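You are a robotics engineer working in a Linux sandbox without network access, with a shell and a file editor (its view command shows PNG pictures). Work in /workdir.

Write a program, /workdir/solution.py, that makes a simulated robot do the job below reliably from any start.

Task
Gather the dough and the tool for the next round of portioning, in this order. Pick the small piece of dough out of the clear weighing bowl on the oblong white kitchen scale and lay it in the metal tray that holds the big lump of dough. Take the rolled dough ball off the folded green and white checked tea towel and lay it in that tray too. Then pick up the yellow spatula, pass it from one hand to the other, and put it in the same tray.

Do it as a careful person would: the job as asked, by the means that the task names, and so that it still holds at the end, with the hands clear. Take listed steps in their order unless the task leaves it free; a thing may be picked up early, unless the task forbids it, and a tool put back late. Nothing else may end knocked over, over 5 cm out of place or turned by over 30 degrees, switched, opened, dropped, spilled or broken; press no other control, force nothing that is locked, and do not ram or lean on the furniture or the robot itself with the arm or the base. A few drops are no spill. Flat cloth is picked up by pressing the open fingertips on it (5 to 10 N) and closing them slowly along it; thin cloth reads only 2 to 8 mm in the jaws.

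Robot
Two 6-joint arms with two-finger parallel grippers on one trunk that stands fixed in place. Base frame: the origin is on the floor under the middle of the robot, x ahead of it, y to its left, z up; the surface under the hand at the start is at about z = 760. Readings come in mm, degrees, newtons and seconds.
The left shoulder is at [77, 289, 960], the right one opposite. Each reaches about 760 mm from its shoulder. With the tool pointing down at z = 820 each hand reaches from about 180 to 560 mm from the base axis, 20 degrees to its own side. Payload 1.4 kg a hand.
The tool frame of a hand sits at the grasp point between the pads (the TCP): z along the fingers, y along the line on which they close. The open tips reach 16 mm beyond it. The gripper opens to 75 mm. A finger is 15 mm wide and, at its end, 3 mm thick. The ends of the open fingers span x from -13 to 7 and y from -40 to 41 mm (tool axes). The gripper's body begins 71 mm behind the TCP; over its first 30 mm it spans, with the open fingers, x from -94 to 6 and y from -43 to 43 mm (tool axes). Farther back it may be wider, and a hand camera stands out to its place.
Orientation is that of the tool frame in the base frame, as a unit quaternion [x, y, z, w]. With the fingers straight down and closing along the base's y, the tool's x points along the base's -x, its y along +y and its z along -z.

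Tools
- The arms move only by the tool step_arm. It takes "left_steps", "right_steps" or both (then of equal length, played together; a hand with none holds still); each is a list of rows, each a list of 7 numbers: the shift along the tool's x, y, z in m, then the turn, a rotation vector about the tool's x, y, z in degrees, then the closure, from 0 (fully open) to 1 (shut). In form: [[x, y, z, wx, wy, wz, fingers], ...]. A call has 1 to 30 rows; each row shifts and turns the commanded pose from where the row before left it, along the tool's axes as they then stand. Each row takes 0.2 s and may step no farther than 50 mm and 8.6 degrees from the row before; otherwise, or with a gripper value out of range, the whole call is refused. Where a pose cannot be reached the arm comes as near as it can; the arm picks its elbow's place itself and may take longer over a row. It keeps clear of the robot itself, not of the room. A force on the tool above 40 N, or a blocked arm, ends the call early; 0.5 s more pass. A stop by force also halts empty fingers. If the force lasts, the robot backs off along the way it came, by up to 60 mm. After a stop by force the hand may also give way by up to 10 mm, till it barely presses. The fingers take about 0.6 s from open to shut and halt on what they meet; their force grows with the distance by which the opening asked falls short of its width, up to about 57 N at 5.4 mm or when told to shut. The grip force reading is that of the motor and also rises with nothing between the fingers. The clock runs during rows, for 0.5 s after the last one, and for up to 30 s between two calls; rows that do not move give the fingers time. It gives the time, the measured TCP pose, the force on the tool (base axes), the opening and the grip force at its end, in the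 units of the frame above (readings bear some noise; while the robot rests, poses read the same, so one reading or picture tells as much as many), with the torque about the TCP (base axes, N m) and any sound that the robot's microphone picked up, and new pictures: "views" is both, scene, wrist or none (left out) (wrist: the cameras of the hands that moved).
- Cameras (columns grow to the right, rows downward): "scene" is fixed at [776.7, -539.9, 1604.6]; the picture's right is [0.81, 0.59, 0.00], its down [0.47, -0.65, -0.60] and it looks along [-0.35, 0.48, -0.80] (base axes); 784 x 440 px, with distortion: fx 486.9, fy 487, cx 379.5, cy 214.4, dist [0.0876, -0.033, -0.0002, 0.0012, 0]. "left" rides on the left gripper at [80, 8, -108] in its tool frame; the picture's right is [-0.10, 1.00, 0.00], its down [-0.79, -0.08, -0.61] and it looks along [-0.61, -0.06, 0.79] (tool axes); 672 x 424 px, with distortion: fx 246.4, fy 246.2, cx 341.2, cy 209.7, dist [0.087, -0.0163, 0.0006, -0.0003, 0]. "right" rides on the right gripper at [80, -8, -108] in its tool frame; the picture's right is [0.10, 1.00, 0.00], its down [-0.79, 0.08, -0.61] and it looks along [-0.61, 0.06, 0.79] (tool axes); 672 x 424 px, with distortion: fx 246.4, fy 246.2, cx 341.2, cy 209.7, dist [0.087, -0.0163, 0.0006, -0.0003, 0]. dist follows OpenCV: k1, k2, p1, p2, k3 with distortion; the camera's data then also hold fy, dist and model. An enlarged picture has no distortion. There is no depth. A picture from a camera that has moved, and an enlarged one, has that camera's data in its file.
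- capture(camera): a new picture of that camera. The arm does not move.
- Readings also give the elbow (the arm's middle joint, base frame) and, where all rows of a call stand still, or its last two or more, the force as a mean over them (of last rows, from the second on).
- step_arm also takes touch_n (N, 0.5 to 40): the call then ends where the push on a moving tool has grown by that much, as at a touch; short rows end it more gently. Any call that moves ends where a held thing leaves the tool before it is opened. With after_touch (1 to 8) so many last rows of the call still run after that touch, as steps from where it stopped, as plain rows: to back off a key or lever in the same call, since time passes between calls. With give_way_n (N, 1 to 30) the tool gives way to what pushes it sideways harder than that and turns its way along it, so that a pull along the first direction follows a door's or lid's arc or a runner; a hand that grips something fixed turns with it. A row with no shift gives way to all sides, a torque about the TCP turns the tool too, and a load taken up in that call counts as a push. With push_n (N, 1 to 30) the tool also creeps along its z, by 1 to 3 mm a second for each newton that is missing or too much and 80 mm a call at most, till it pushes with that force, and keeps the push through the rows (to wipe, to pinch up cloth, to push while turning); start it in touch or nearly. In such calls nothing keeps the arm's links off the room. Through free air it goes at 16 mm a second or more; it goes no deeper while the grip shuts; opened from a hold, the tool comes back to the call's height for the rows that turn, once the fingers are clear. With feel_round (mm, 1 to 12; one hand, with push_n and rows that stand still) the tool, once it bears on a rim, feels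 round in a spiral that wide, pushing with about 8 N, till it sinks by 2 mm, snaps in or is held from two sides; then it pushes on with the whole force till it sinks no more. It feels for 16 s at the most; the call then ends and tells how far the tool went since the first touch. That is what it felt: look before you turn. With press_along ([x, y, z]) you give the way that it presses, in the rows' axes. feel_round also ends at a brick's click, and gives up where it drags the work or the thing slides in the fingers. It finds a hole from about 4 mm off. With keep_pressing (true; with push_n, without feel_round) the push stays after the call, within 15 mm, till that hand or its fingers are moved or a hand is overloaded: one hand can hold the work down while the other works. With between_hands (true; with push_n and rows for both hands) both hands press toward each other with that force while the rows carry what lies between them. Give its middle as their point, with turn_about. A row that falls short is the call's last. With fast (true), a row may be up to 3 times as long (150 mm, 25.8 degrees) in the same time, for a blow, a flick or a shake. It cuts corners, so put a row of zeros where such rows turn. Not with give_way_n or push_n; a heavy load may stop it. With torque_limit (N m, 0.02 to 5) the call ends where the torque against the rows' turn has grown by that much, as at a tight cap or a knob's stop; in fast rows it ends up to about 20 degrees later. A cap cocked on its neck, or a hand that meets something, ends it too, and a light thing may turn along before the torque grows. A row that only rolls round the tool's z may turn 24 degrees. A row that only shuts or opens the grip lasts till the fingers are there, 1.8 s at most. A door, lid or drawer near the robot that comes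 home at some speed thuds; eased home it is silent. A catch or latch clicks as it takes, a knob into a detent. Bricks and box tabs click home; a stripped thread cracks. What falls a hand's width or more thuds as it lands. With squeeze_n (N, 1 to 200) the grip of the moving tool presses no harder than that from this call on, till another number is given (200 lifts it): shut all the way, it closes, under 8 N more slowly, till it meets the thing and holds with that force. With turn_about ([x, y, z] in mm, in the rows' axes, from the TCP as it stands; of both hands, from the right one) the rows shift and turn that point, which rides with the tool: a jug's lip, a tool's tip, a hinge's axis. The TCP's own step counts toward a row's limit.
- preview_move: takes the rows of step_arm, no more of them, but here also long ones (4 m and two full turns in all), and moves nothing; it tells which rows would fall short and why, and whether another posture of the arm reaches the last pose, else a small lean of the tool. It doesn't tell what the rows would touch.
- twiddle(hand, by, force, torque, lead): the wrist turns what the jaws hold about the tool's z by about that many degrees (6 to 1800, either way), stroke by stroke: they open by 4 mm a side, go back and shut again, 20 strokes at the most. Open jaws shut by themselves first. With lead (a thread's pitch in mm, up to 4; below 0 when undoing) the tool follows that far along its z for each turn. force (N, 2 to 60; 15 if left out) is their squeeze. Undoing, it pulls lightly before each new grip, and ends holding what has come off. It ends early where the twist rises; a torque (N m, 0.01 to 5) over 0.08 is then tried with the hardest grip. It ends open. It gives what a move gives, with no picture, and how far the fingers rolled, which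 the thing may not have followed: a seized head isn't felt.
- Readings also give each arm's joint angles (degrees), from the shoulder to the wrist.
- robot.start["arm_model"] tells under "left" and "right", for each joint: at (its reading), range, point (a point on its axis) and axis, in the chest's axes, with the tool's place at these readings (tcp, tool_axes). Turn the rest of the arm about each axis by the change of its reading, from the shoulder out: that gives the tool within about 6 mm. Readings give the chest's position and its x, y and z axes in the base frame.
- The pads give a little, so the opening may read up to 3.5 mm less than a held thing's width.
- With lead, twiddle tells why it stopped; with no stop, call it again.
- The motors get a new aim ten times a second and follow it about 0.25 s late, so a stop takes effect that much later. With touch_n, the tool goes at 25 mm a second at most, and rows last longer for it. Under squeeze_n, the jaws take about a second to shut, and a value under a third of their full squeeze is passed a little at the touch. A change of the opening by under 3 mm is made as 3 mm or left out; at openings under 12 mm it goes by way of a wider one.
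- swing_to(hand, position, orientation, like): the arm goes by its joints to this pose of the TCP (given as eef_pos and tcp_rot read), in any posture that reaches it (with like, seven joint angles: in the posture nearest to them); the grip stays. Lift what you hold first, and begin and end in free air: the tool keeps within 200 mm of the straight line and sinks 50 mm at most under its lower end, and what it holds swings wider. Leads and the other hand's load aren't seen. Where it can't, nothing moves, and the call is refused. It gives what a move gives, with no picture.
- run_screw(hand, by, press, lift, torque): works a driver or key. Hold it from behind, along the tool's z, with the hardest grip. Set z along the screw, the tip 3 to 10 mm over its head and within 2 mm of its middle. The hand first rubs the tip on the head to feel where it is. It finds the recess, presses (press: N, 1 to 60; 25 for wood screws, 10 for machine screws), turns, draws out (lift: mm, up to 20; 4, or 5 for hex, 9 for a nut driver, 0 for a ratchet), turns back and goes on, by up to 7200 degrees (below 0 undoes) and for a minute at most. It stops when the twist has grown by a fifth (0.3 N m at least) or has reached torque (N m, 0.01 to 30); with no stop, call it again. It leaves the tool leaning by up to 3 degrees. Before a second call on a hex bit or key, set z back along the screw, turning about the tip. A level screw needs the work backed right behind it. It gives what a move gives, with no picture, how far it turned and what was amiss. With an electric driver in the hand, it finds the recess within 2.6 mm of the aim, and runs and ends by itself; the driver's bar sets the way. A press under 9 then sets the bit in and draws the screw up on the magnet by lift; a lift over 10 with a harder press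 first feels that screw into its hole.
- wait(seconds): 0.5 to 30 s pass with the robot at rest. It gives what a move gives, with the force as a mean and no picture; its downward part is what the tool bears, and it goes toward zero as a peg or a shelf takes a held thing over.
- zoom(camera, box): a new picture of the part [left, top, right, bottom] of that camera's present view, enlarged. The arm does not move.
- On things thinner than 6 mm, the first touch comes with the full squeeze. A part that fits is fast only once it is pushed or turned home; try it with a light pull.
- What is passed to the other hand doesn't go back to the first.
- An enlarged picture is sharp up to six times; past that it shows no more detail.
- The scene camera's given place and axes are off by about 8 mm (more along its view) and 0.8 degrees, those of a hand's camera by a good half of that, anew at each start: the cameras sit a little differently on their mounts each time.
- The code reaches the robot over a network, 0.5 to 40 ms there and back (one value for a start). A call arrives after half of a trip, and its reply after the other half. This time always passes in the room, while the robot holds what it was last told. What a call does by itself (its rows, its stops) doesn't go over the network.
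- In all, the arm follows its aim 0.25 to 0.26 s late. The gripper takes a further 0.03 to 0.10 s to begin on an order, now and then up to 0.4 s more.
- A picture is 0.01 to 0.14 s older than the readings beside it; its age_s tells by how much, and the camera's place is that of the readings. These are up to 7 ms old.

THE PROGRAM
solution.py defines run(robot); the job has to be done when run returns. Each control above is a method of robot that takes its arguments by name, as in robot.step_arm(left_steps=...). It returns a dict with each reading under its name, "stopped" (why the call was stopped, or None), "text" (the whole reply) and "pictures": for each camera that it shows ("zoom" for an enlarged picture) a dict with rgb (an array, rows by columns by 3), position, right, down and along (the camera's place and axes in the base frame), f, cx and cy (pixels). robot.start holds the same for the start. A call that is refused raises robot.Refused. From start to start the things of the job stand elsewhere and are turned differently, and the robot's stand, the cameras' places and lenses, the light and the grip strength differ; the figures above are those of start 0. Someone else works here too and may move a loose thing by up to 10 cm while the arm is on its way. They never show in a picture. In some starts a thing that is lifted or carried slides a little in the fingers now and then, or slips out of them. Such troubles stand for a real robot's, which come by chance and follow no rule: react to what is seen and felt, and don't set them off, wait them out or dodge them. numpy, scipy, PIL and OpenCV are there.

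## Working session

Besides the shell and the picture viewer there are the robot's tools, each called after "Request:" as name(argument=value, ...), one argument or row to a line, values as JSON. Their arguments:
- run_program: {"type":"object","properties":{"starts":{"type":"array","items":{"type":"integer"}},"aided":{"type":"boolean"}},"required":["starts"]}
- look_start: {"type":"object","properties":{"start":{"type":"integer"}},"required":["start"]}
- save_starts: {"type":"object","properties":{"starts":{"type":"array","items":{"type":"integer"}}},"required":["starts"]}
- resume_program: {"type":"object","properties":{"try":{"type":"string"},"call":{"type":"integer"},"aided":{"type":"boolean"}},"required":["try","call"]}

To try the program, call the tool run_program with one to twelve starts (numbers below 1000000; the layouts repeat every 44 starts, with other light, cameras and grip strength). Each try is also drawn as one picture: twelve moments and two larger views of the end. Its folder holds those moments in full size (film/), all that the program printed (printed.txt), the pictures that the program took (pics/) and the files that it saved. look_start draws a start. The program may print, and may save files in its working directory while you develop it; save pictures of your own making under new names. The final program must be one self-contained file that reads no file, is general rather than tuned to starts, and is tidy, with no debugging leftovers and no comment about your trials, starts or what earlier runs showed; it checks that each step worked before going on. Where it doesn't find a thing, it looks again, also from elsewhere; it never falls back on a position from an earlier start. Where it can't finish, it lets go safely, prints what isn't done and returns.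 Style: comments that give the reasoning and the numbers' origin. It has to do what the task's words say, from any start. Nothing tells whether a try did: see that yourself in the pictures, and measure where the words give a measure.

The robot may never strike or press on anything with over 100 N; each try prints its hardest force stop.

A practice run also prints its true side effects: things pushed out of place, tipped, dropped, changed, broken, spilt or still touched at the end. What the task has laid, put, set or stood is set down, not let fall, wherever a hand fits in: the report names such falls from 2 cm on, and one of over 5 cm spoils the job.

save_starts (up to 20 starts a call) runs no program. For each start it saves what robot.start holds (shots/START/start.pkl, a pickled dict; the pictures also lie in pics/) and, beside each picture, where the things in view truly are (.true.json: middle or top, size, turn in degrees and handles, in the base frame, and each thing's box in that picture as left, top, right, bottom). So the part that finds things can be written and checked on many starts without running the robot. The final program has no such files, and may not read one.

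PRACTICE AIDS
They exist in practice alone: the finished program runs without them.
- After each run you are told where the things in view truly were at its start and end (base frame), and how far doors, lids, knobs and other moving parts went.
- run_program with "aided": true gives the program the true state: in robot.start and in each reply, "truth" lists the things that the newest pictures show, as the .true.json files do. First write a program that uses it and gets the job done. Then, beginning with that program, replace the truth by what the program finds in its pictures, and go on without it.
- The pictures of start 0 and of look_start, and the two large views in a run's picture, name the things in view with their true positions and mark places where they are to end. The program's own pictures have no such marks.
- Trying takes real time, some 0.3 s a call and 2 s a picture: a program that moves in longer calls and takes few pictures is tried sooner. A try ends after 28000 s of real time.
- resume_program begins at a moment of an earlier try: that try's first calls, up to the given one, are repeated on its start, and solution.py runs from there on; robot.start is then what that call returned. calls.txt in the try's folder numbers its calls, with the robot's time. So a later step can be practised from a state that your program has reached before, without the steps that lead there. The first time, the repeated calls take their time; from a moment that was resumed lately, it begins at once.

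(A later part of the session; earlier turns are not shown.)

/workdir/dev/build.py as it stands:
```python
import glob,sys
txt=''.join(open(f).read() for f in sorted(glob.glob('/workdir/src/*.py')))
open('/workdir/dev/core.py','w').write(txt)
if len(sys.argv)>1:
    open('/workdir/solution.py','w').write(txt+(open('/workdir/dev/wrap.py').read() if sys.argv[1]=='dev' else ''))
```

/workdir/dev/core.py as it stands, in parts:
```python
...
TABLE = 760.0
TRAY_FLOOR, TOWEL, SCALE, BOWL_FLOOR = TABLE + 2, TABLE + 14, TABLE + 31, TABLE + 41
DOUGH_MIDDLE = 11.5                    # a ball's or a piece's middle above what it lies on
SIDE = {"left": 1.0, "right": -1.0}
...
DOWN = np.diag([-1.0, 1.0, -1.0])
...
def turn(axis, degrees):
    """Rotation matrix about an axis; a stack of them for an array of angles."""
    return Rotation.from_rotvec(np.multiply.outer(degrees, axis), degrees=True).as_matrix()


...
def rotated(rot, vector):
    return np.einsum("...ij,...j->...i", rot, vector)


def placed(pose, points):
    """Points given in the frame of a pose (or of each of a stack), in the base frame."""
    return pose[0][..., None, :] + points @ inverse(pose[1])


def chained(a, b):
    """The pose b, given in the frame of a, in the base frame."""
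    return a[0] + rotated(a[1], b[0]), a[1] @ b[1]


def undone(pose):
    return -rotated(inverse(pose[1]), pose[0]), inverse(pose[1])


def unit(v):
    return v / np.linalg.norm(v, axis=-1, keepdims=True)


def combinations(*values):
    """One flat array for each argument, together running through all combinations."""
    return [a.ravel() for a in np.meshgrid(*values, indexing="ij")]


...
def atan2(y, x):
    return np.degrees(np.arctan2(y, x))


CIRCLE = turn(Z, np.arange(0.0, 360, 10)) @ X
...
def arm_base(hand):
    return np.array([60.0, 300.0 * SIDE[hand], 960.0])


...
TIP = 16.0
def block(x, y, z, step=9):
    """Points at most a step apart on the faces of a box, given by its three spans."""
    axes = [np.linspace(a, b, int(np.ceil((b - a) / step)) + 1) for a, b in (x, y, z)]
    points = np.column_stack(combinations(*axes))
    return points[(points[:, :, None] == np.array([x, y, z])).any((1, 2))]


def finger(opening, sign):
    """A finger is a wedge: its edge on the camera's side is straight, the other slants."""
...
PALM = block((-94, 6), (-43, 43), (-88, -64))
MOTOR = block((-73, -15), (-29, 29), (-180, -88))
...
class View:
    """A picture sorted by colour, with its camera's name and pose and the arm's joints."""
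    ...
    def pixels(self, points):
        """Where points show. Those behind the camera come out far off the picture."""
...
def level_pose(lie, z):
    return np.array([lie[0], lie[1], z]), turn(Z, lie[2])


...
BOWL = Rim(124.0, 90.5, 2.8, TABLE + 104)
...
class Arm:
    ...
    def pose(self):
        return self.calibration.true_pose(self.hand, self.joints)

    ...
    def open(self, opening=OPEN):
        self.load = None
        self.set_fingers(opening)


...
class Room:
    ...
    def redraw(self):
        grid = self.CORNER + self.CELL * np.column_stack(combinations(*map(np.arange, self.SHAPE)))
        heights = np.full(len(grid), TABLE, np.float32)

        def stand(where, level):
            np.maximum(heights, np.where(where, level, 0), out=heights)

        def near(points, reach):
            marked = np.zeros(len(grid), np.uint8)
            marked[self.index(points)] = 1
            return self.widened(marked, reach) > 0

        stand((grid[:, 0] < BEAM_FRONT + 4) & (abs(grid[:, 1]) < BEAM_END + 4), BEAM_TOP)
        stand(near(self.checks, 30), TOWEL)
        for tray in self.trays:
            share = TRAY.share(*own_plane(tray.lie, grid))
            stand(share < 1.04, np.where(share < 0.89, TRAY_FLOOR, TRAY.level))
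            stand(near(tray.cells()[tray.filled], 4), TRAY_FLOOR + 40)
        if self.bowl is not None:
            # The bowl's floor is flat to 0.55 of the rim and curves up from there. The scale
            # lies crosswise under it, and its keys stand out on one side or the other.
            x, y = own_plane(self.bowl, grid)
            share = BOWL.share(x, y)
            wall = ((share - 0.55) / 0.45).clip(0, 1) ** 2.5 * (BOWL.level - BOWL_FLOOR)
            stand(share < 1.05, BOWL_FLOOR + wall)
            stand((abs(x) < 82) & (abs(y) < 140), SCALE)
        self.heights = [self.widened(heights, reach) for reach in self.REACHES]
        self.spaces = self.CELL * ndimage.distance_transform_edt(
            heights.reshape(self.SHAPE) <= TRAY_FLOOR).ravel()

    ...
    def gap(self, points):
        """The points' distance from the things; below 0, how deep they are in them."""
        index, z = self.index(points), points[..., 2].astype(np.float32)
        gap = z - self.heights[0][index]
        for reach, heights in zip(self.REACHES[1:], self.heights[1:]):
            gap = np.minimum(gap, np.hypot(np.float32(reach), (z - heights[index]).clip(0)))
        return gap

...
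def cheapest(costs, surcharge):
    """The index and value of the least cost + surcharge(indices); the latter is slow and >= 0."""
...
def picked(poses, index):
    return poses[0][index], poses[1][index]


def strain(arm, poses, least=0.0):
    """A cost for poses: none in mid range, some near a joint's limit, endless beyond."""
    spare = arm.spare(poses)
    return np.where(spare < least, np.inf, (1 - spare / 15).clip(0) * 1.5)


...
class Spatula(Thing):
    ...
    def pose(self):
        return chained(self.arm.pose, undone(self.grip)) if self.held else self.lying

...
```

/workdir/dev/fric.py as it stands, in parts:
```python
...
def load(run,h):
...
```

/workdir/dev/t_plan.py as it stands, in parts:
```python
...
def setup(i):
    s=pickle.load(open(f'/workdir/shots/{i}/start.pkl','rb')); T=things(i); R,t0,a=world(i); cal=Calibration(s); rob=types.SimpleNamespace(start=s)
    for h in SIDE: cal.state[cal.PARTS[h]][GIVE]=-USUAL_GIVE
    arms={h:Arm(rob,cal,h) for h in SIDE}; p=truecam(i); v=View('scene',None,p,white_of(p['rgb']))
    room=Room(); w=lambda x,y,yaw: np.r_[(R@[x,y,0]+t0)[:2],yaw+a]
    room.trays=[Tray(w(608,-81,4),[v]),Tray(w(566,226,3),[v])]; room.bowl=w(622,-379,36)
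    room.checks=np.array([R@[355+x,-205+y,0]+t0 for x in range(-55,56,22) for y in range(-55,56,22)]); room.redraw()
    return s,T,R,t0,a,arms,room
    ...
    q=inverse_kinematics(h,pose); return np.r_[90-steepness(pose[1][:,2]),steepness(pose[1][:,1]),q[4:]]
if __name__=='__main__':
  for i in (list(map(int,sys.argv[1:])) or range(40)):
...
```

Request:
run_program(
  starts=[0],
  aided=true,
)

```text
start 0: the program ran to its end; ended at 70 s after 28 calls; force stops 0; side effects: none; picture: runs/016_start0/film.png
truly, at the start (base frame, mm): dough piece middle [643.0, -336.0, 812.0]; work tray top [608.0, -81.0, 763.0], turned -86.0 degrees; dough ball middle [380.0, -230.0, 786.0]; spatula middle [259.0, 87.0, 763.0], turned -172.0 degrees; work tray middle [608.0, -81.0, 774.0], turned -86.0 degrees; folded tea towel middle [355.0, -205.0, 768.0], turned -90.0 degrees; dough ball middle [514.0, 148.0, 773.0]; dough ball middle [561.0, 145.0, 774.0]; dough ball middle [574.0, 97.0, 774.0]; dough ball middle [561.0, 195.0, 772.0]; dough ball middle [561.0, 239.0, 774.0]; tray of dough balls middle [566.0, 226.0, 774.0], turned -87.0 degrees; dough ball middle [604.0, 148.0, 772.0]; scale zero button middle [532.0, -328.0, 787.0], slid to -0.0 (shut 0.0, open 2.0); dough ball middle [620.0, 101.0, 773.0]; dough ball middle [607.0, 197.0, 773.0]
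truly, at the end (base frame, mm): dough piece middle [643.0, -336.0, 812.0]; work tray top [608.0, -81.0, 763.0], turned -86.0 degrees; dough ball middle [380.0, -230.0, 786.0]; spatula middle [259.0, 87.0, 763.0], turned -172.0 degrees; work tray middle [608.0, -81.0, 774.0], turned -86.0 degrees; scale zero button middle [532.0, -328.0, 787.0], slid to -0.0 (shut 0.0, open 2.0); weighing bowl middle [622.0, -378.0, 833.0], turned -144.0 degrees; kitchen scale middle [604.0, -354.0, 780.0], turned -144.0 degrees; scale power button middle [604.0, -277.0, 787.0], slid to -0.0 (shut 0.0, open 2.0); folded tea towel middle [355.0, -205.0, 768.0], turned -90.0 degrees; round scale middle [781.0, -443.0, 774.0], turned -134.0 degrees; flour bowl middle [797.0, -458.0, 816.0], turned -85.0 degrees; dough piece middle [637.0, -125.0, 771.0]; dough piece middle [675.0, -142.0, 770.0]; dough piece middle [617.0, -97.0, 773.0]; dough piece middle [647.0, -100.0, 772.0]
truly, parts that move: scale zero button slides from 0 (shut) to 2 (open) mm: -0 at the start, -0 to -0 on the way, -0 at the end; scale power button slides from 0 (shut) to 2 (open) mm: -0 at the start, -0 to -0 on the way, -0 at the end; round scale power button slides from 0 (shut) to 2 (open) mm: -0 at the start, -0 to -0 on the way, -0 at the end
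```

```bash
cd /workdir; cat > /tmp/e.py <<'E'
import sys; sys.path.insert(0,'/workdir/dev')
from core import *
import pickle
from PIL import Image
S=pickle.load(open('/workdir/runs/016_start0/shots.pkl','rb')); ims=[]
for z,lie,true,nominal in S:
    v=View('scene',None,z,np.ones(3)); v.pose=chained(chained(true,undone(nominal)),v.pose)
    im=z['rgb'].copy(); im2=im.copy()
    for sh in (0.55,0.7,0.8,0.9,0.96,1.0):
        h=803+((sh-.55)/.45)**2.5*61
        cv2.polylines(im2,[v.pixels(placed(level_pose(lie,h),np.c_[BOWL.points*sh,np.zeros(144)])).astype('i')],True,(255,0,0),1)
    cv2.polylines(im2,[v.pixels(placed(level_pose(lie,800),52*CIRCLE)).astype('i')],True,(0,0,255),1)
    ims+=[im,im2]; print(im.shape,v.pose[0])
Image.fromarray(np.vstack([np.hstack([cv2.resize(i,(760,480)) for i in ims[i:i+2]]) for i in range(0,len(ims),2)])).save('/tmp/m.png')
E
python /tmp/e.py
```

```text
(422, 672, 3) [ 367.53206959 -308.1931736   851.04482392]
(422, 672, 3) [ 435.34744366 -161.76785177  857.72602924]
(422, 672, 3) [ 368.02968092 -519.53883606  854.02437043]
```

View /tmp/m.png

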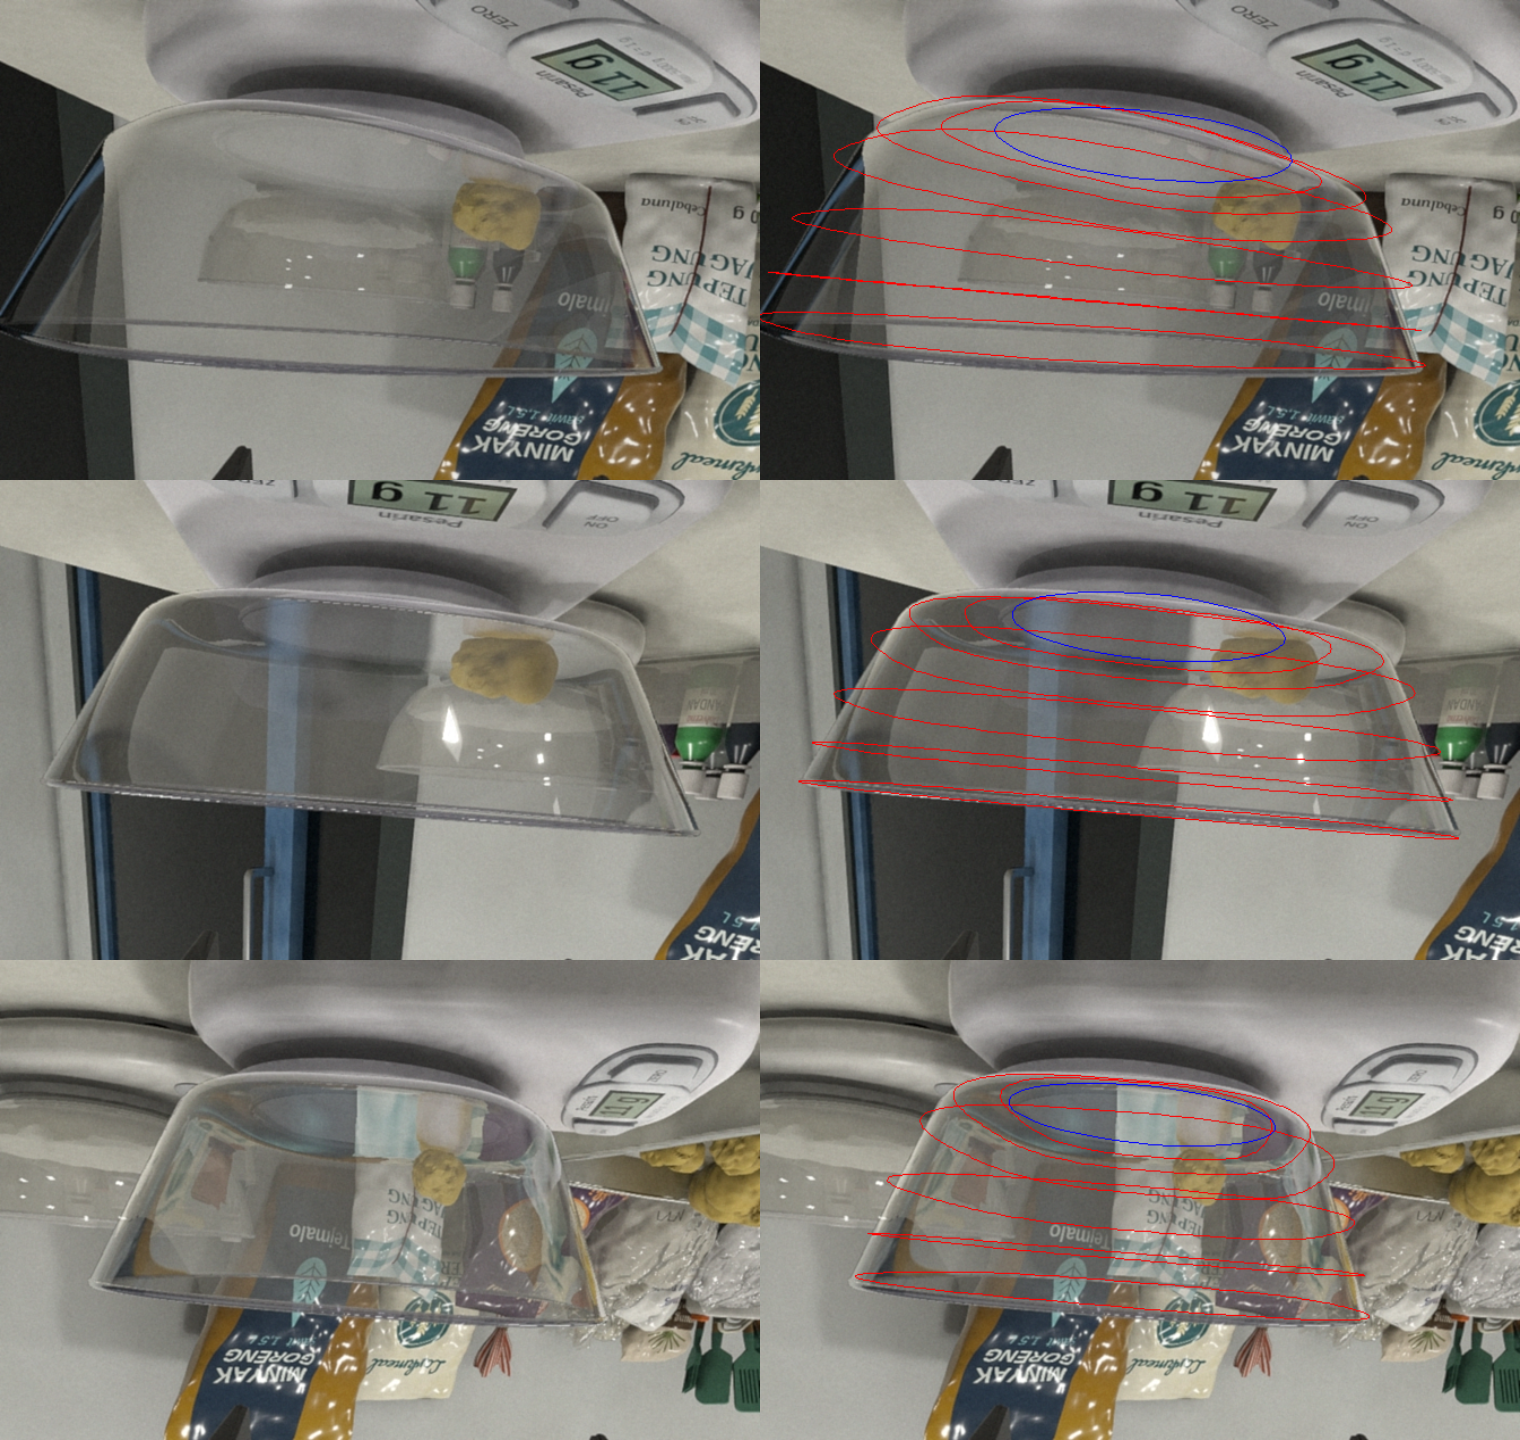

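```bash
cd /workdir; cat > dev/t_far.py <<'E'
from t_plan import *
import core
def parts(side):
    ys=(-20,20) if side==0 else sorted((side*-2,side*20)); y2=(-13,13) if side==0 else sorted((side*3,side*13))
    cam=np.array([87,0,-117.5])+block((-11,11),ys,(-9,9))@turn(Y,-37.5).T
    return [finger(0,1),finger(0,-1),PALM,MOTOR,block((-15,80),y2,(-124,-114)),cam]
def plan(arm,room,middle,radius,focus,side,margin=13):
    H=np.vstack(parts(side)); S=np.zeros_like(H); S[:2*len(finger(0,1)),1]=np.repeat([.5,-.5],len(finger(0,1)))
    N=np.interp(np.linalg.norm(H-TIP*Z,axis=1),[8,30,70],[1.0,4.0,10.0])
    head,tilt,bank=combinations(np.arange(-120,121,5),np.arange(-36,67,2),np.arange(-20,21,5))
    x,y,_=middle-arm_base(arm.hand)
    rots=turn(Z,atan2(y,x)+head)@turn(X,bank)@turn(Y,-tilt)@DOWN
    closing=rots[:,:,1]; extra=2*(np.hypot(radius,closing@focus)-radius); opening=2*radius+extra+margin
    # middle on the bisector of the pad, depth q from its edges
    q=np.arange(7,0,-0.5)
    best=None
    corners=np.array([[-4,0,TIP],[6.5,0,TIP]])
    held=np.column_stack([np.minimum(6.5-q,1.0),0*q,TIP-q])
    low=((corners[None]-held[:,None])[None]@rots[:,2][:,None,:,None])[...,0].min(-1)-((opening/2+2.6)*abs(closing[:,2]))[:,None]
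    ok=low>-8.5; k=ok.argmax(1)
    poses=middle-rotated(rots,held[k]),rots
    costs=strain(arm,poses)+0.02*abs(tilt)+0.004*abs(head)+0.2*extra+0.25*(7-q[k])**2
    costs[~ok.any(1)]=np.inf
    crowd=lambda i:(N-room.gap(placed(picked(poses,i),H+np.multiply.outer(opening[i],S)))).max(-1).clip(0)
    b,c=cheapest(costs,crowd)
    if b is None: return np.inf,''
    W=placed(picked(poses,b),H+opening[b]*S); j=(N-room.gap(W)).argmax()
    return c,'c%.1f crowd %.1f q%.1f head %d tilt %d bank %d extra %.0f at %s'%(c,crowd(np.array([b]))[0],q[k[b]],head[b],tilt[b],bank[b],extra[b],H[j])
if __name__=='__main__':
  for i in map(int,sys.argv[1:]):
    s,T,R,t0,a,arms,room=setup(i); c=np.array(T['dough piece']['centre']); h=min(SIDE,key=lambda h:np.linalg.norm(c-arm_base(h))); f=R@[12.5,11,0]
    lie=room.bowl.copy(); u=unit((c-arm_base(h))*[1,1,0])
    for shift in (0,15,30):
        room.bowl=lie-shift*u; room.redraw()
        print(i,h[0],shift,plan(arms[h],room,c-shift*u,11.3,f,0)[1],'|',plan(arms[h],room,c-shift*u,11.3,f,SIDE[h])[1],flush=True)
        if i not in (25,17,7,5): break
E
sed -i 's/TABLE + 31, TABLE + 41/TABLE + 31, TABLE + 42/' src/a_base.py; python - <<'E'
p='/workdir/src/f_move.py'; s=open(p).read()
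s=s.replace('''            wall = ((share - 0.55) / 0.45).clip(0, 1) ** 2.5 * (BOWL.level - BOWL_FLOOR)
            stand(share < 1.05, BOWL_FLOOR + wall)
''','''            stand(share < 1.02, BOWL_FLOOR + np.interp(share, [0.62, 0.72, 0.8, 1], [0, 4, 15, 63]))
''').replace("flat to 0.55 of the rim and curves up from there","flat to 0.62 of the rim and curves up from there")
open(p,'w').write(s)
E
python dev/build.py; cd dev; python t_far.py 0 28 10 4 35 25 17 7 5 16
```

```text
0 r 0 c1.7 crowd 0.0 q6.0 head 45 tilt 32 bank 0 extra 0 at [ 101.   20. -118.] | c1.1 crowd 0.0 q6.0 head 40 tilt 32 bank 0 extra 0 at [ 6.  0. 16.]
28 r 0 c3.3 crowd 0.0 q5.0 head -120 tilt -20 bank 5 extra 0 at [-4. -3. 16.] | c3.3 crowd 0.0 q4.5 head 40 tilt 30 bank -5 extra 1 at [ 101.    2. -118.]
10 r 0 c10.4 crowd 0.0 q1.5 head -120 tilt -18 bank 15 extra 3 at [-4. -3. 16.] | c10.4 crowd 0.0 q1.5 head -120 tilt -18 bank 15 extra 3 at [-4. -3. 16.]
4 r 0 c9.5 crowd 2.9 q3.5 head 0 tilt 36 bank 5 extra 10 at [  6.  24. -53.] | c9.5 crowd 2.9 q3.5 head 0 tilt 36 bank 5 extra 10 at [  6.  24. -53.]
35 r 0 c10.8 crowd 4.4 q3.5 head 5 tilt 38 bank 5 extra 10 at [  6.  25. -59.] | c10.8 crowd 4.4 q3.5 head 5 tilt 38 bank 5 extra 10 at [  6.  25. -59.]
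25 l 0 c22.5 crowd 12.3 q2.5 head -5 tilt 46 bank 5 extra 17 at [  6.  25. -59.] | c22.5 crowd 12.3 q2.5 head -5 tilt 46 bank 5 extra 17 at [  6.  25. -59.]
25 l 15 c16.2 crowd 6.9 q3.0 head -5 tilt 42 bank 5 extra 17 at [  6.  25. -59.] | c16.2 crowd 6.9 q3.0 head -5 tilt 42 bank 5 extra 17 at [  6.  25. -59.]
25 l 30 c11.7 crowd 2.2 q3.0 head -5 tilt 38 bank 5 extra 17 at [  6.  25. -59.] | c11.7 crowd 2.2 q3.0 head -5 tilt 38 bank 5 extra 17 at [  6.  25. -59.]
17 r 0 c21.0 crowd 16.8 q6.0 head 0 tilt 48 bank 0 extra 10 at [  6.  22. -47.] | c21.0 crowd 16.8 q6.0 head 0 tilt 48 bank 0 extra 10 at [  6.  22. -47.]
17 r 15 c17.2 crowd 10.3 q3.0 head 0 tilt 46 bank 5 extra 10 at [  6.  24. -53.] | c17.2 crowd 10.3 q3.0 head 0 tilt 46 bank 5 extra 10 at [  6.  24. -53.]
17 r 30 c13.1 crowd 6.1 q3.5 head 0 tilt 40 bank 5 extra 10 at [  6.  25. -59.] | c13.1 crowd 6.1 q3.5 head 0 tilt 40 bank 5 extra 10 at [  6.  25. -59.]
7 r 0 c30.0 crowd 23.0 q3.0 head -15 tilt 56 bank 5 extra 9 at [  37.  -13. -114.] | c30.0 crowd 23.0 q3.0 head -15 tilt 56 bank 5 extra 9 at [  37.  -13. -114.]
7 r 15 c23.0 crowd 14.6 q3.0 head -15 tilt 48 bank 5 extra 9 at [  6.  24. -53.] | c23.0 crowd 14.6 q3.0 head -15 tilt 48 bank 5 extra 9 at [  6.  24. -53.]
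7 r 30 c20.3 crowd 13.0 q3.0 head -15 tilt 46 bank 5 extra 9 at [  6.  25. -59.] | c20.3 crowd 13.0 q3.0 head -15 tilt 46 bank 5 extra 9 at [  6.  25. -59.]
5 l 0 c35.8 crowd 29.5 q6.0 head 0 tilt 54 bank 0 extra 18 at [  6.  22. -47.] | c35.8 crowd 29.5 q6.0 head 0 tilt 54 bank 0 extra 18 at [  6.  22. -47.]
5 l 15 c30.3 crowd 24.6 q6.0 head -15 tilt 52 bank 0 extra 16 at [  6.  24. -53.] | c30.3 crowd 24.6 q6.0 head -15 tilt 52 bank 0 extra 16 at [  6.  24. -53.]
5 l 30 c23.0 crowd 12.7 q2.5 head -5 tilt 46 bank 5 extra 17 at [  6.  24. -53.] | c23.0 crowd 12.7 q2.5 head -5 tilt 46 bank 5 extra 17 at [  6.  24. -53.]
16 r 0 c0.4 crowd 0.0 q7.0 head 60 tilt 8 bank 0 extra 0 at [ 6.  0. 16.] | c0.4 crowd 0.0 q7.0 head 60 tilt 8 bank 0 extra 0 at [ 6.  0. 16.]
```

```bash
cd /workdir/dev; cat > t_far2.py <<'E'
from t_far import *
for i in map(int,sys.argv[2:]):
    s,T,R,t0,a,arms,room=setup(i); c=np.array(T['dough piece']['centre']); h=min(SIDE,key=lambda h:np.linalg.norm(c-arm_base(h))); f=R@[12.5,11,0]
    lie=room.bowl.copy(); m=np.r_[lie[:2],0]; u=unit((m-arm_base(h))*[1,1,0]); shift=float(sys.argv[1])
    for rot in (-90,-60,-45,-25,0,25,45,60,90):
        room.bowl=lie-shift*u+[0,0,rot]; room.redraw(); cc=m+turn(Z,rot)@(c-m)-shift*u
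        print(i,h[0],shift,rot,'D%.0f'%np.linalg.norm((cc-arm_base(h))[:2]),plan(arms[h],room,cc,11.3,turn(Z,rot)@f,SIDE[h])[1],flush=True)
E
python t_far2.py 38 4 17 > /tmp/o1 & python t_far2.py 38 25 5 > /tmp/o2; wait; cat /tmp/o1 /tmp/o2
```

```text
4 r 38.0 -90 D625 c3.0 crowd 0.5 q6.0 head -25 tilt 36 bank 0 extra 2 at [ 101.  -20. -118.]
4 r 38.0 -60 D626 c1.2 crowd 0.0 q6.0 head 0 tilt 36 bank 0 extra 1 at [ 101.  -20. -118.]
4 r 38.0 -45 D622 c1.4 crowd 0.0 q6.0 head 15 tilt 36 bank 0 extra 1 at [ 101.    2. -118.]
4 r 38.0 -25 D613 c1.3 crowd 0.1 q6.0 head 20 tilt 34 bank 0 extra 0 at [ 101.    2. -118.]
4 r 38.0 0 D596 c1.8 crowd 0.0 q6.0 head 35 tilt 32 bank 0 extra 1 at [ 101.    2. -118.]
4 r 38.0 25 D576 c2.3 crowd 0.0 q5.5 head -115 tilt -16 bank 5 extra 0 at [-92. -24. -53.]
4 r 38.0 45 D560 c1.7 crowd 0.0 q5.0 head -95 tilt 0 bank 10 extra 0 at [-4. -3. 16.]
4 r 38.0 60 D549 c1.4 crowd 0.0 q6.0 head -60 tilt 28 bank 0 extra 2 at [  6. -24. -53.]
4 r 38.0 90 D534 c0.6 crowd 0.0 q6.5 head -40 tilt 18 bank 0 extra 0 at [ 6.  0. 16.]
17 r 38.0 -90 D674 c12.7 crowd 6.6 q6.0 head 40 tilt 58 bank 0 extra 17 at [ 101.    2. -118.]
17 r 38.0 -60 D676 c31.6 crowd 29.2 q6.0 head 0 tilt 46 bank 0 extra 1 at [ 101.  -20. -118.]
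17 r 38.0 -45 D672 c27.7 crowd 22.0 q3.5 head 15 tilt 44 bank -5 extra 1 at [ 101.    2. -118.]
17 r 38.0 -25 D663 c14.2 crowd 8.0 q3.5 head -20 tilt 44 bank 5 extra 9 at [  6.  25. -59.]
17 r 38.0 0 D646 c12.1 crowd 6.0 q3.5 head 0 tilt 40 bank 5 extra 10 at [  6.  24. -53.]
17 r 38.0 25 D626 c8.3 crowd 0.0 q3.5 head -25 tilt 34 bank 5 extra 17 at [  6.  24. -53.]
17 r 38.0 45 D609 c4.6 crowd 0.4 q6.0 head -20 tilt 34 bank 0 extra 16 at [  6.  25. -65.]
17 r 38.0 60 D599 c3.8 crowd 0.0 q6.0 head -15 tilt 32 bank 0 extra 14 at [  6. -25. -59.]
17 r 38.0 90 D584 c1.1 crowd 0.0 q6.0 head -40 tilt 32 bank 0 extra 0 at [  6. -24. -53.]
25 l 38.0 -90 D705 c35.2 crowd 27.6 q3.0 head -25 tilt 56 bank 5 extra 6 at [  45.    3. -114.]
25 l 38.0 -60 D687 c18.8 crowd 11.0 q3.0 head 0 tilt 48 bank 5 extra 7 at [  45.    3. -114.]
25 l 38.0 -45 D676 c17.7 crowd 10.9 q3.5 head 15 tilt 48 bank 5 extra 7 at [  45.    8. -114.]
25 l 38.0 -25 D659 c18.1 crowd 8.2 q3.0 head -25 tilt 42 bank 5 extra 17 at [  6.  25. -59.]
25 l 38.0 0 D639 c9.4 crowd 0.0 q3.0 head -10 tilt 36 bank 5 extra 16 at [  6. -25. -65.]
25 l 38.0 25 D624 c5.0 crowd 0.0 q6.0 head 10 tilt 34 bank 0 extra 16 at [  6.  25. -59.]
25 l 38.0 45 D617 c3.8 crowd 0.1 q4.0 head -25 tilt 38 bank -5 extra 1 at [  6. -25. -65.]
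25 l 38.0 60 D616 c1.6 crowd 0.0 q6.0 head -20 tilt 34 bank 0 extra 0 at [  6. -24. -53.]
25 l 38.0 90 D624 c1.2 crowd 0.0 q6.0 head 0 tilt 36 bank 0 extra 1 at [  6. -25. -59.]
5 l 38.0 -90 D734 c87.1 crowd 84.3 q6.0 head 15 tilt 66 bank 0 extra 1 at [ 101.   20. -118.]
5 l 38.0 -60 D718 c31.8 crowd 24.0 q3.0 head -10 tilt 58 bank 5 extra 9 at [  6.  17. -59.]
5 l 38.0 -45 D706 c26.6 crowd 18.4 q3.0 head 5 tilt 54 bank 5 extra 9 at [  6.  17. -65.]
5 l 38.0 -25 D690 c30.9 crowd 20.1 q2.5 head -20 tilt 50 bank 5 extra 18 at [  6.  16. -53.]
5 l 38.0 0 D670 c18.5 crowd 9.3 q3.0 head -10 tilt 44 bank 5 extra 17 at [  6. -43. -72.]
5 l 38.0 25 D654 c12.9 crowd 8.4 q6.0 head 5 tilt 42 bank 0 extra 15 at [  6. -25. -65.]
5 l 38.0 45 D646 c12.0 crowd 5.2 q3.5 head 0 tilt 38 bank -5 extra 8 at [  6. -25. -59.]
5 l 38.0 60 D644 c7.3 crowd 2.3 q4.0 head -5 tilt 38 bank -5 extra 2 at [  6. -25. -59.]
5 l 38.0 90 D650 c3.2 crowd 0.0 q4.0 head 0 tilt 42 bank -5 extra 1 at [  6. -25. -59.]
```

```bash
cd /workdir; wc -l src/*.py; cat src/a_base.py src/b_view.py
```

```text
  181 src/a_base.py
  141 src/b_view.py
  221 src/c_calib.py
  159 src/d_find.py
  106 src/e_eyes.py
  297 src/f_move.py
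  189 src/g_plan.py
  186 src/h_bench.py
  381 src/i_job.py
 1861 total
"""Gather the dough and the spatula in the work tray.

Lengths are in mm and angles in degrees, in the base frame unless said otherwise. A pose is a
pair (position, rotation matrix); where noted, both may be stacks of many poses.
"""
import itertools

import cv2
import numpy as np
from scipy import ndimage
from scipy.linalg import block_diag
from scipy.optimize import least_squares
from scipy.spatial.distance import cdist
from scipy.spatial.transform import Rotation

TABLE = 760.0
TRAY_FLOOR, TOWEL, SCALE, BOWL_FLOOR = TABLE + 2, TABLE + 14, TABLE + 31, TABLE + 42
DOUGH_MIDDLE = 11.5                    # a ball's or a piece's middle above what it lies on
SIDE = {"left": 1.0, "right": -1.0}
OTHER = {"left": "right", "right": "left"}
X, Y, Z = np.eye(3)
DOWN = np.diag([-1.0, 1.0, -1.0])


class Trouble(Exception):
    """A step did not work out; the message says how."""


# ---------------------------------------------------------------- geometry

def turn(axis, degrees):
    """Rotation matrix about an axis; a stack of them for an array of angles."""
    return Rotation.from_rotvec(np.multiply.outer(degrees, axis), degrees=True).as_matrix()


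def inverse(rot):
    return np.swapaxes(rot, -1, -2)


def rotated(rot, vector):
    return np.einsum("...ij,...j->...i", rot, vector)


def placed(pose, points):
    """Points given in the frame of a pose (or of each of a stack), in the base frame."""
    return pose[0][..., None, :] + points @ inverse(pose[1])


def chained(a, b):
    """The pose b, given in the frame of a, in the base frame."""
    return a[0] + rotated(a[1], b[0]), a[1] @ b[1]


def undone(pose):
    return -rotated(inverse(pose[1]), pose[0]), inverse(pose[1])


def unit(v):
    return v / np.linalg.norm(v, axis=-1, keepdims=True)


def combinations(*values):
    """One flat array for each argument, together running through all combinations."""
    return [a.ravel() for a in np.meshgrid(*values, indexing="ij")]


def sin(degrees):
    return np.sin(np.radians(degrees))


def cos(degrees):
    return np.cos(np.radians(degrees))


def atan2(y, x):
    return np.degrees(np.arctan2(y, x))


CIRCLE = turn(Z, np.arange(0.0, 360, 10)) @ X


# ---------------------------------------------------------------- the arm's kinematics
# The lengths and ranges are those of robot.start["arm_model"]. The six joints are counted
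# alike for both arms: azimuth, shoulder, elbow, and the wrist's pitch, yaw and roll.

UPPER_ARM, FOREARM, WRIST_LINK = 264.0, 252.24, 74.0
STRAIGHT = 13.76                       # the elbow's reading with the arm stretched out
TCP_FROM_WRIST = np.array([44.0, 0.0, 166.3])
# Some degrees inside the ranges. The elbow stays 13 degrees bent, which costs 3 mm of reach:
# any straighter, and the few mm by which the command leads the tool are out of reach.
LOWEST = np.array([-140.0, -80.0, STRAIGHT + 13, -84.0, -82.0, -113.0])
HIGHEST = np.array([140.0, 110.0, 165.0, 84.0, 82.0, 113.0])


def arm_base(hand):
    return np.array([60.0, 300.0 * SIDE[hand], 960.0])


def joints_read(reply, hand):
    q = np.delete(reply[hand + "_joint angles"], 2)
    return (q - [0, 0, 0, 0, 90, 0]) * [-SIDE[hand], 1, 1, 1, SIDE[hand], SIDE[hand]]


def forward_kinematics(hand, q):
    azimuth, shoulder, elbow, bend, yaw, roll = np.moveaxis(q, -1, 0)
    forearm, pitch = shoulder + elbow - STRAIGHT, shoulder + elbow + bend - 180
    out = 20 + UPPER_ARM * sin(shoulder) + FOREARM * sin(forearm) - WRIST_LINK * sin(pitch)
    up = UPPER_ARM * cos(shoulder) + FOREARM * cos(forearm) - WRIST_LINK * cos(pitch)
    wrist = arm_base(hand) + np.stack([out * cos(azimuth), out * sin(azimuth), up], -1)
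    rot = turn(Z, azimuth) @ turn(Y, pitch) @ turn(X, yaw) @ turn(Z, roll) @ DOWN
    return wrist + rot @ TCP_FROM_WRIST, rot


def inverse_kinematics(hand, pose):
    """Elbow-up joints for a pose or a stack; beyond reach the elbow comes out straight."""
    x, y, z = np.moveaxis(pose[0] - pose[1] @ TCP_FROM_WRIST - arm_base(hand), -1, 0)
    azimuth = atan2(y, x)
    rot = turn(Z, -azimuth) @ pose[1] @ DOWN
    pitch = atan2(rot[..., 0, 2], rot[..., 2, 2])
    yaw = atan2(-rot[..., 1, 2], np.hypot(rot[..., 1, 0], rot[..., 1, 1]))
    roll = atan2(rot[..., 1, 0], rot[..., 1, 1])
    out, up = np.hypot(x, y) - 20 + WRIST_LINK * sin(pitch), z + WRIST_LINK * cos(pitch)
    cosine = (out ** 2 + up ** 2 - UPPER_ARM ** 2 - FOREARM ** 2) / (2 * UPPER_ARM * FOREARM)
    knee = np.degrees(np.arccos(np.clip(cosine, -1, 1)))
    shoulder = atan2(out, up) - atan2(FOREARM * sin(knee), UPPER_ARM + FOREARM * cos(knee))
    elbow = knee + STRAIGHT
    return np.stack([azimuth, shoulder, elbow, pitch - shoulder - elbow + 180, yaw, roll], -1)


def spare_travel(q):
    """How far the joint nearest to its limit still is from it; below 0 is out of range."""
    return np.minimum(q - LOWEST, HIGHEST - q).min(-1)


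def gravity_torques(q):
    """N m on shoulder, elbow and wrist pitch, for links of 1.3 and 0.9 kg and a 1.5 kg hand."""
    wrist = -1.55 * sin(q[..., 1] + q[..., 2] + q[..., 3] - 180)
    elbow = wrist + 4.85 * sin(q[..., 1] + q[..., 2] - STRAIGHT)
    none = 0 * wrist
    return np.stack([none, elbow + 7.9 * sin(q[..., 1]), elbow, wrist, none, none], -1)


def pointing(hand, place, tilt=0.0, lean=0.0, roll=0.0):
    """Fingers down at a place, then tilted away from the arm's base, leant aside and rolled."""
    x, y, _ = np.moveaxis(place - arm_base(hand), -1, 0)
    return turn(Z, atan2(y, x)) @ turn(Y, -tilt) @ turn(X, lean) @ turn(Z, roll) @ DOWN


# ---------------------------------------------------------------- the hand's shape
# In the tool frame, from the description of the gripper and from pictures of it.

OPEN = 75.0
TIP = 16.0


def block(x, y, z, step=9):
    """Points at most a step apart on the faces of a box, given by its three spans."""
    axes = [np.linspace(a, b, int(np.ceil((b - a) / step)) + 1) for a, b in (x, y, z)]
    points = np.column_stack(combinations(*axes))
    return points[(points[:, :, None] == np.array([x, y, z])).any((1, 2))]


def finger(opening, sign):
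    """A finger is a wedge: its edge on the camera's side is straight, the other slants."""
    slices = []
    for z in (TIP, 12, *range(7, -69, -6)):
        back = np.interp(z, [-52, -37, TIP], [-92, -50, -4])
        thickness = np.interp(z, [-55, -10, TIP], [25, 7, 2.6])
        slices.append(block((back, 6.5), (opening / 2, opening / 2 + thickness), (z, z)))
    return np.vstack(slices) * [1, sign, 1]


PALM = block((-94, 6), (-43, 43), (-88, -64))
MOTOR = block((-73, -15), (-29, 29), (-180, -88))
STALK = block((-15, 75), (-10, 10), (-125, -115))
CAMERA = block((72, 100), (-21, 21), (-134, -104))


def hand_parts(opening):
    return [finger(opening, 1), finger(opening, -1), PALM, MOTOR, STALK, CAMERA]


# ---------------------------------------------------------------- pictures

def white_of(rgb):
    """The camera's colour cast, from the bright, nearly grey pixels of table, floor and trays."""
    pixels = rgb.reshape(-1, 3).astype(np.float32)
    high, low = pixels.max(1), pixels.min(1)
    grey = pixels[(high > 80) & (high < 245) & (high - low < 0.22 * high)]
    return np.median(grey / grey.mean(1, keepdims=True), 0) if len(grey) else np.ones(3, "f")


def camera_pose(picture):
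    axes = np.column_stack([picture["right"], picture["down"], picture["along"]])
    return np.array(picture["position"], float), Rotation.from_matrix(axes).as_matrix()


class View:
    """A picture sorted by colour, with its camera's name and pose and the arm's joints."""

    def __init__(self, camera, joints, picture, white):
        self.camera, self.joints, self.pose = camera, joints, camera_pose(picture)
        self.spots, self.paired = [], {}       # what may be a landmark, and which one it is
        self.f = picture["f"]
        self.lens = np.array([[self.f, 0, picture["cx"]],
                              [0, picture.get("fy") or self.f, picture["cy"]], [0, 0, 1]])
        self.distortion = np.array(picture.get("dist", np.zeros(5)), float)
        rgb = cv2.GaussianBlur(picture["rgb"] / (255 * white), (0, 0), 0.7).astype(np.float32)
        self.grey = rgb.mean(2)
        self.hue, self.saturation, value = cv2.split(cv2.cvtColor(rgb, cv2.COLOR_RGB2HSV))
        # After white balance dough has a hue of 42-50, the spatula 56-62, the towel's checks
        # 120-135, and wood under 35. Dough has a saturation of 0.45 and its reflections half
        # of that. The others vary with glare, so they end where they lose a share of their own.
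        lit = value > 0.13
        warmth = self.saturation * (lit & (self.hue > 35) & (self.hue < 70))
        lemon = cv2.GaussianBlur(warmth ** 2 * (self.hue - 53.5), (0, 0), 2) > 0
        self.dough = ndimage.binary_opening(~lemon & (warmth > 0.27), np.ones((3, 3)))
        self.yellow = lemon & (warmth > np.maximum(0.25, 0.55 * ndimage.maximum_filter(warmth, 7)))
        green = self.saturation * (lit & (abs(self.hue - 125) < 22))
        self.green = green > np.maximum(0.2, 0.7 * ndimage.maximum_filter(green, 15))
        self.hidden = np.ones_like(lit)        # the picture's border and what the hands cover
        self.hidden[2:-2, 2:-2] = False

    def rays(self, pixels):
        """Unit rays in the camera's frame through pixels (column, row)."""
        flat = cv2.undistortPoints(np.reshape(pixels, (-1, 1, 2)).astype(float),
                                   self.lens, self.distortion)[:, 0]
        return unit(np.column_stack([flat, np.ones(len(flat))]))

    def on_level(self, rays, z):
        """Where rays meet the level z. Those that never do end far away."""
        rays = rays @ self.pose[1].T
        return self.pose[0] + rays * ((z - self.pose[0][2]) / np.minimum(rays[..., 2:], -0.01))

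    def pixels(self, points):
        """Where points show. Those behind the camera come out far off the picture."""
        local = (points - self.pose[0]) @ self.pose[1]
        flat = local[..., :2] / np.maximum(local[..., 2:], 0.3 * abs(local[..., :2]).sum(
            -1, keepdims=True) + 1e-6)
        r2 = np.minimum((flat ** 2).sum(-1, keepdims=True), 3.0)
        flat = flat * (1 + self.distortion[0] * r2 + self.distortion[1] * r2 ** 2)
        return flat * self.lens.diagonal()[:2] + self.lens[:2, 2]

    def sample(self, image, points, outside=0.0):
        """An image's values where points show."""
        columns, rows = np.moveaxis(self.pixels(points), -1, 0)
        return ndimage.map_coordinates(image.astype(np.float32), [rows, columns], order=1,
                                       cval=outside)

    def shows(self, points):
        return self.sample(self.hidden, points, outside=1.0) < 0.5

    def hide(self, points):
        """Mark what a convex part of the robot covers."""
        points = points[(points - self.pose[0]) @ self.pose[1][:, 2] > 10]
        if len(points):
            mask, hull = self.hidden.view(np.uint8), cv2.convexHull(self.pixels(points).astype("i"))
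            cv2.fillConvexPoly(mask, hull, 1)
            cv2.polylines(mask, [hull], True, 1, thickness=3)


class Spot:
    """Something seen in a picture: its kind and the ray through its middle."""

    def __init__(self, kind, view, ray):
        self.kind, self.view, self.ray = kind, view, ray
        self.radius, self.slimness, self.whole = 1.0, 1.0, True

    def at(self, level):
        return self.view.on_level(self.ray, level)

    def size(self, level):
        """The radius in mm that it has if it lies at that level."""
        return self.radius * np.linalg.norm(self.at(level) - self.view.pose[0])

    def miss(self, points):
        """By how much its ray misses points."""
        origin, rot = self.view.pose
        return np.linalg.norm(np.cross(points - origin, rot @ self.ray), axis=-1)


class Blob(Spot):
    """A patch of one colour, with its radius as an angle and its shape."""

    def __init__(self, kind, view, where, cutting):
        rays = view.rays(np.column_stack(where[::-1]))
        weight = rays[:, 2] ** 3                 # a pixel's solid angle, times f squared
        super().__init__(kind, view, unit(weight @ rays))
        self.radius = np.sqrt(weight.sum() / np.pi) / view.f
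        off = rays - np.outer(rays @ self.ray, self.ray)
        spread, axes = np.linalg.eigh((off.T * weight) @ off / weight.sum())
        short, long = 2 * np.sqrt(spread[1:] + 1e-9)     # the half axes of an ellipse like it
        self.slimness, self.focus = long / short, axes[:, 2] * np.sqrt(long ** 2 - short ** 2)
        self.whole = self.radius ** 2 > 0.92 * short * long and not cutting[where].any()

    def spheroid(self, level):
        """Its shape as a spheroid that lies level: the short radius and the way to a focus."""
        near, far = self.view.on_level(self.ray + np.outer([-0.1, 0.1], self.focus), level)
        return self.size(level) / np.sqrt(self.slimness), 5 * (far - near)


def patches(mask, least):
    labels, _ = ndimage.label(mask)
    found = ndimage.value_indices(labels, ignore_value=0).values()
    return [where for where in found if len(where[0]) >= least]


def dough_blobs(view):
    """The patches of dough; the packets' yellows are redder, paler or stronger."""
    return [Blob("dough", view, where, view.hidden)
            for where in patches(ndimage.binary_fill_holes(view.dough), 30)
            if 41 < np.median(view.hue[where]) < 51
            and 0.3 < np.median(view.saturation[where]) < 0.58]


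def towel_checks(view):
    """The towel's dark squares, about 20 mm wide."""
    cutting = view.hidden | ndimage.binary_dilation(view.dough | view.yellow, iterations=3)
    blobs = [Blob("check", view, where, cutting)
             for where in patches(ndimage.binary_opening(view.green), 20)]
    return [b for b in blobs if b.slimness < 2.2 and 6 < b.size(TOWEL) < 15]
```

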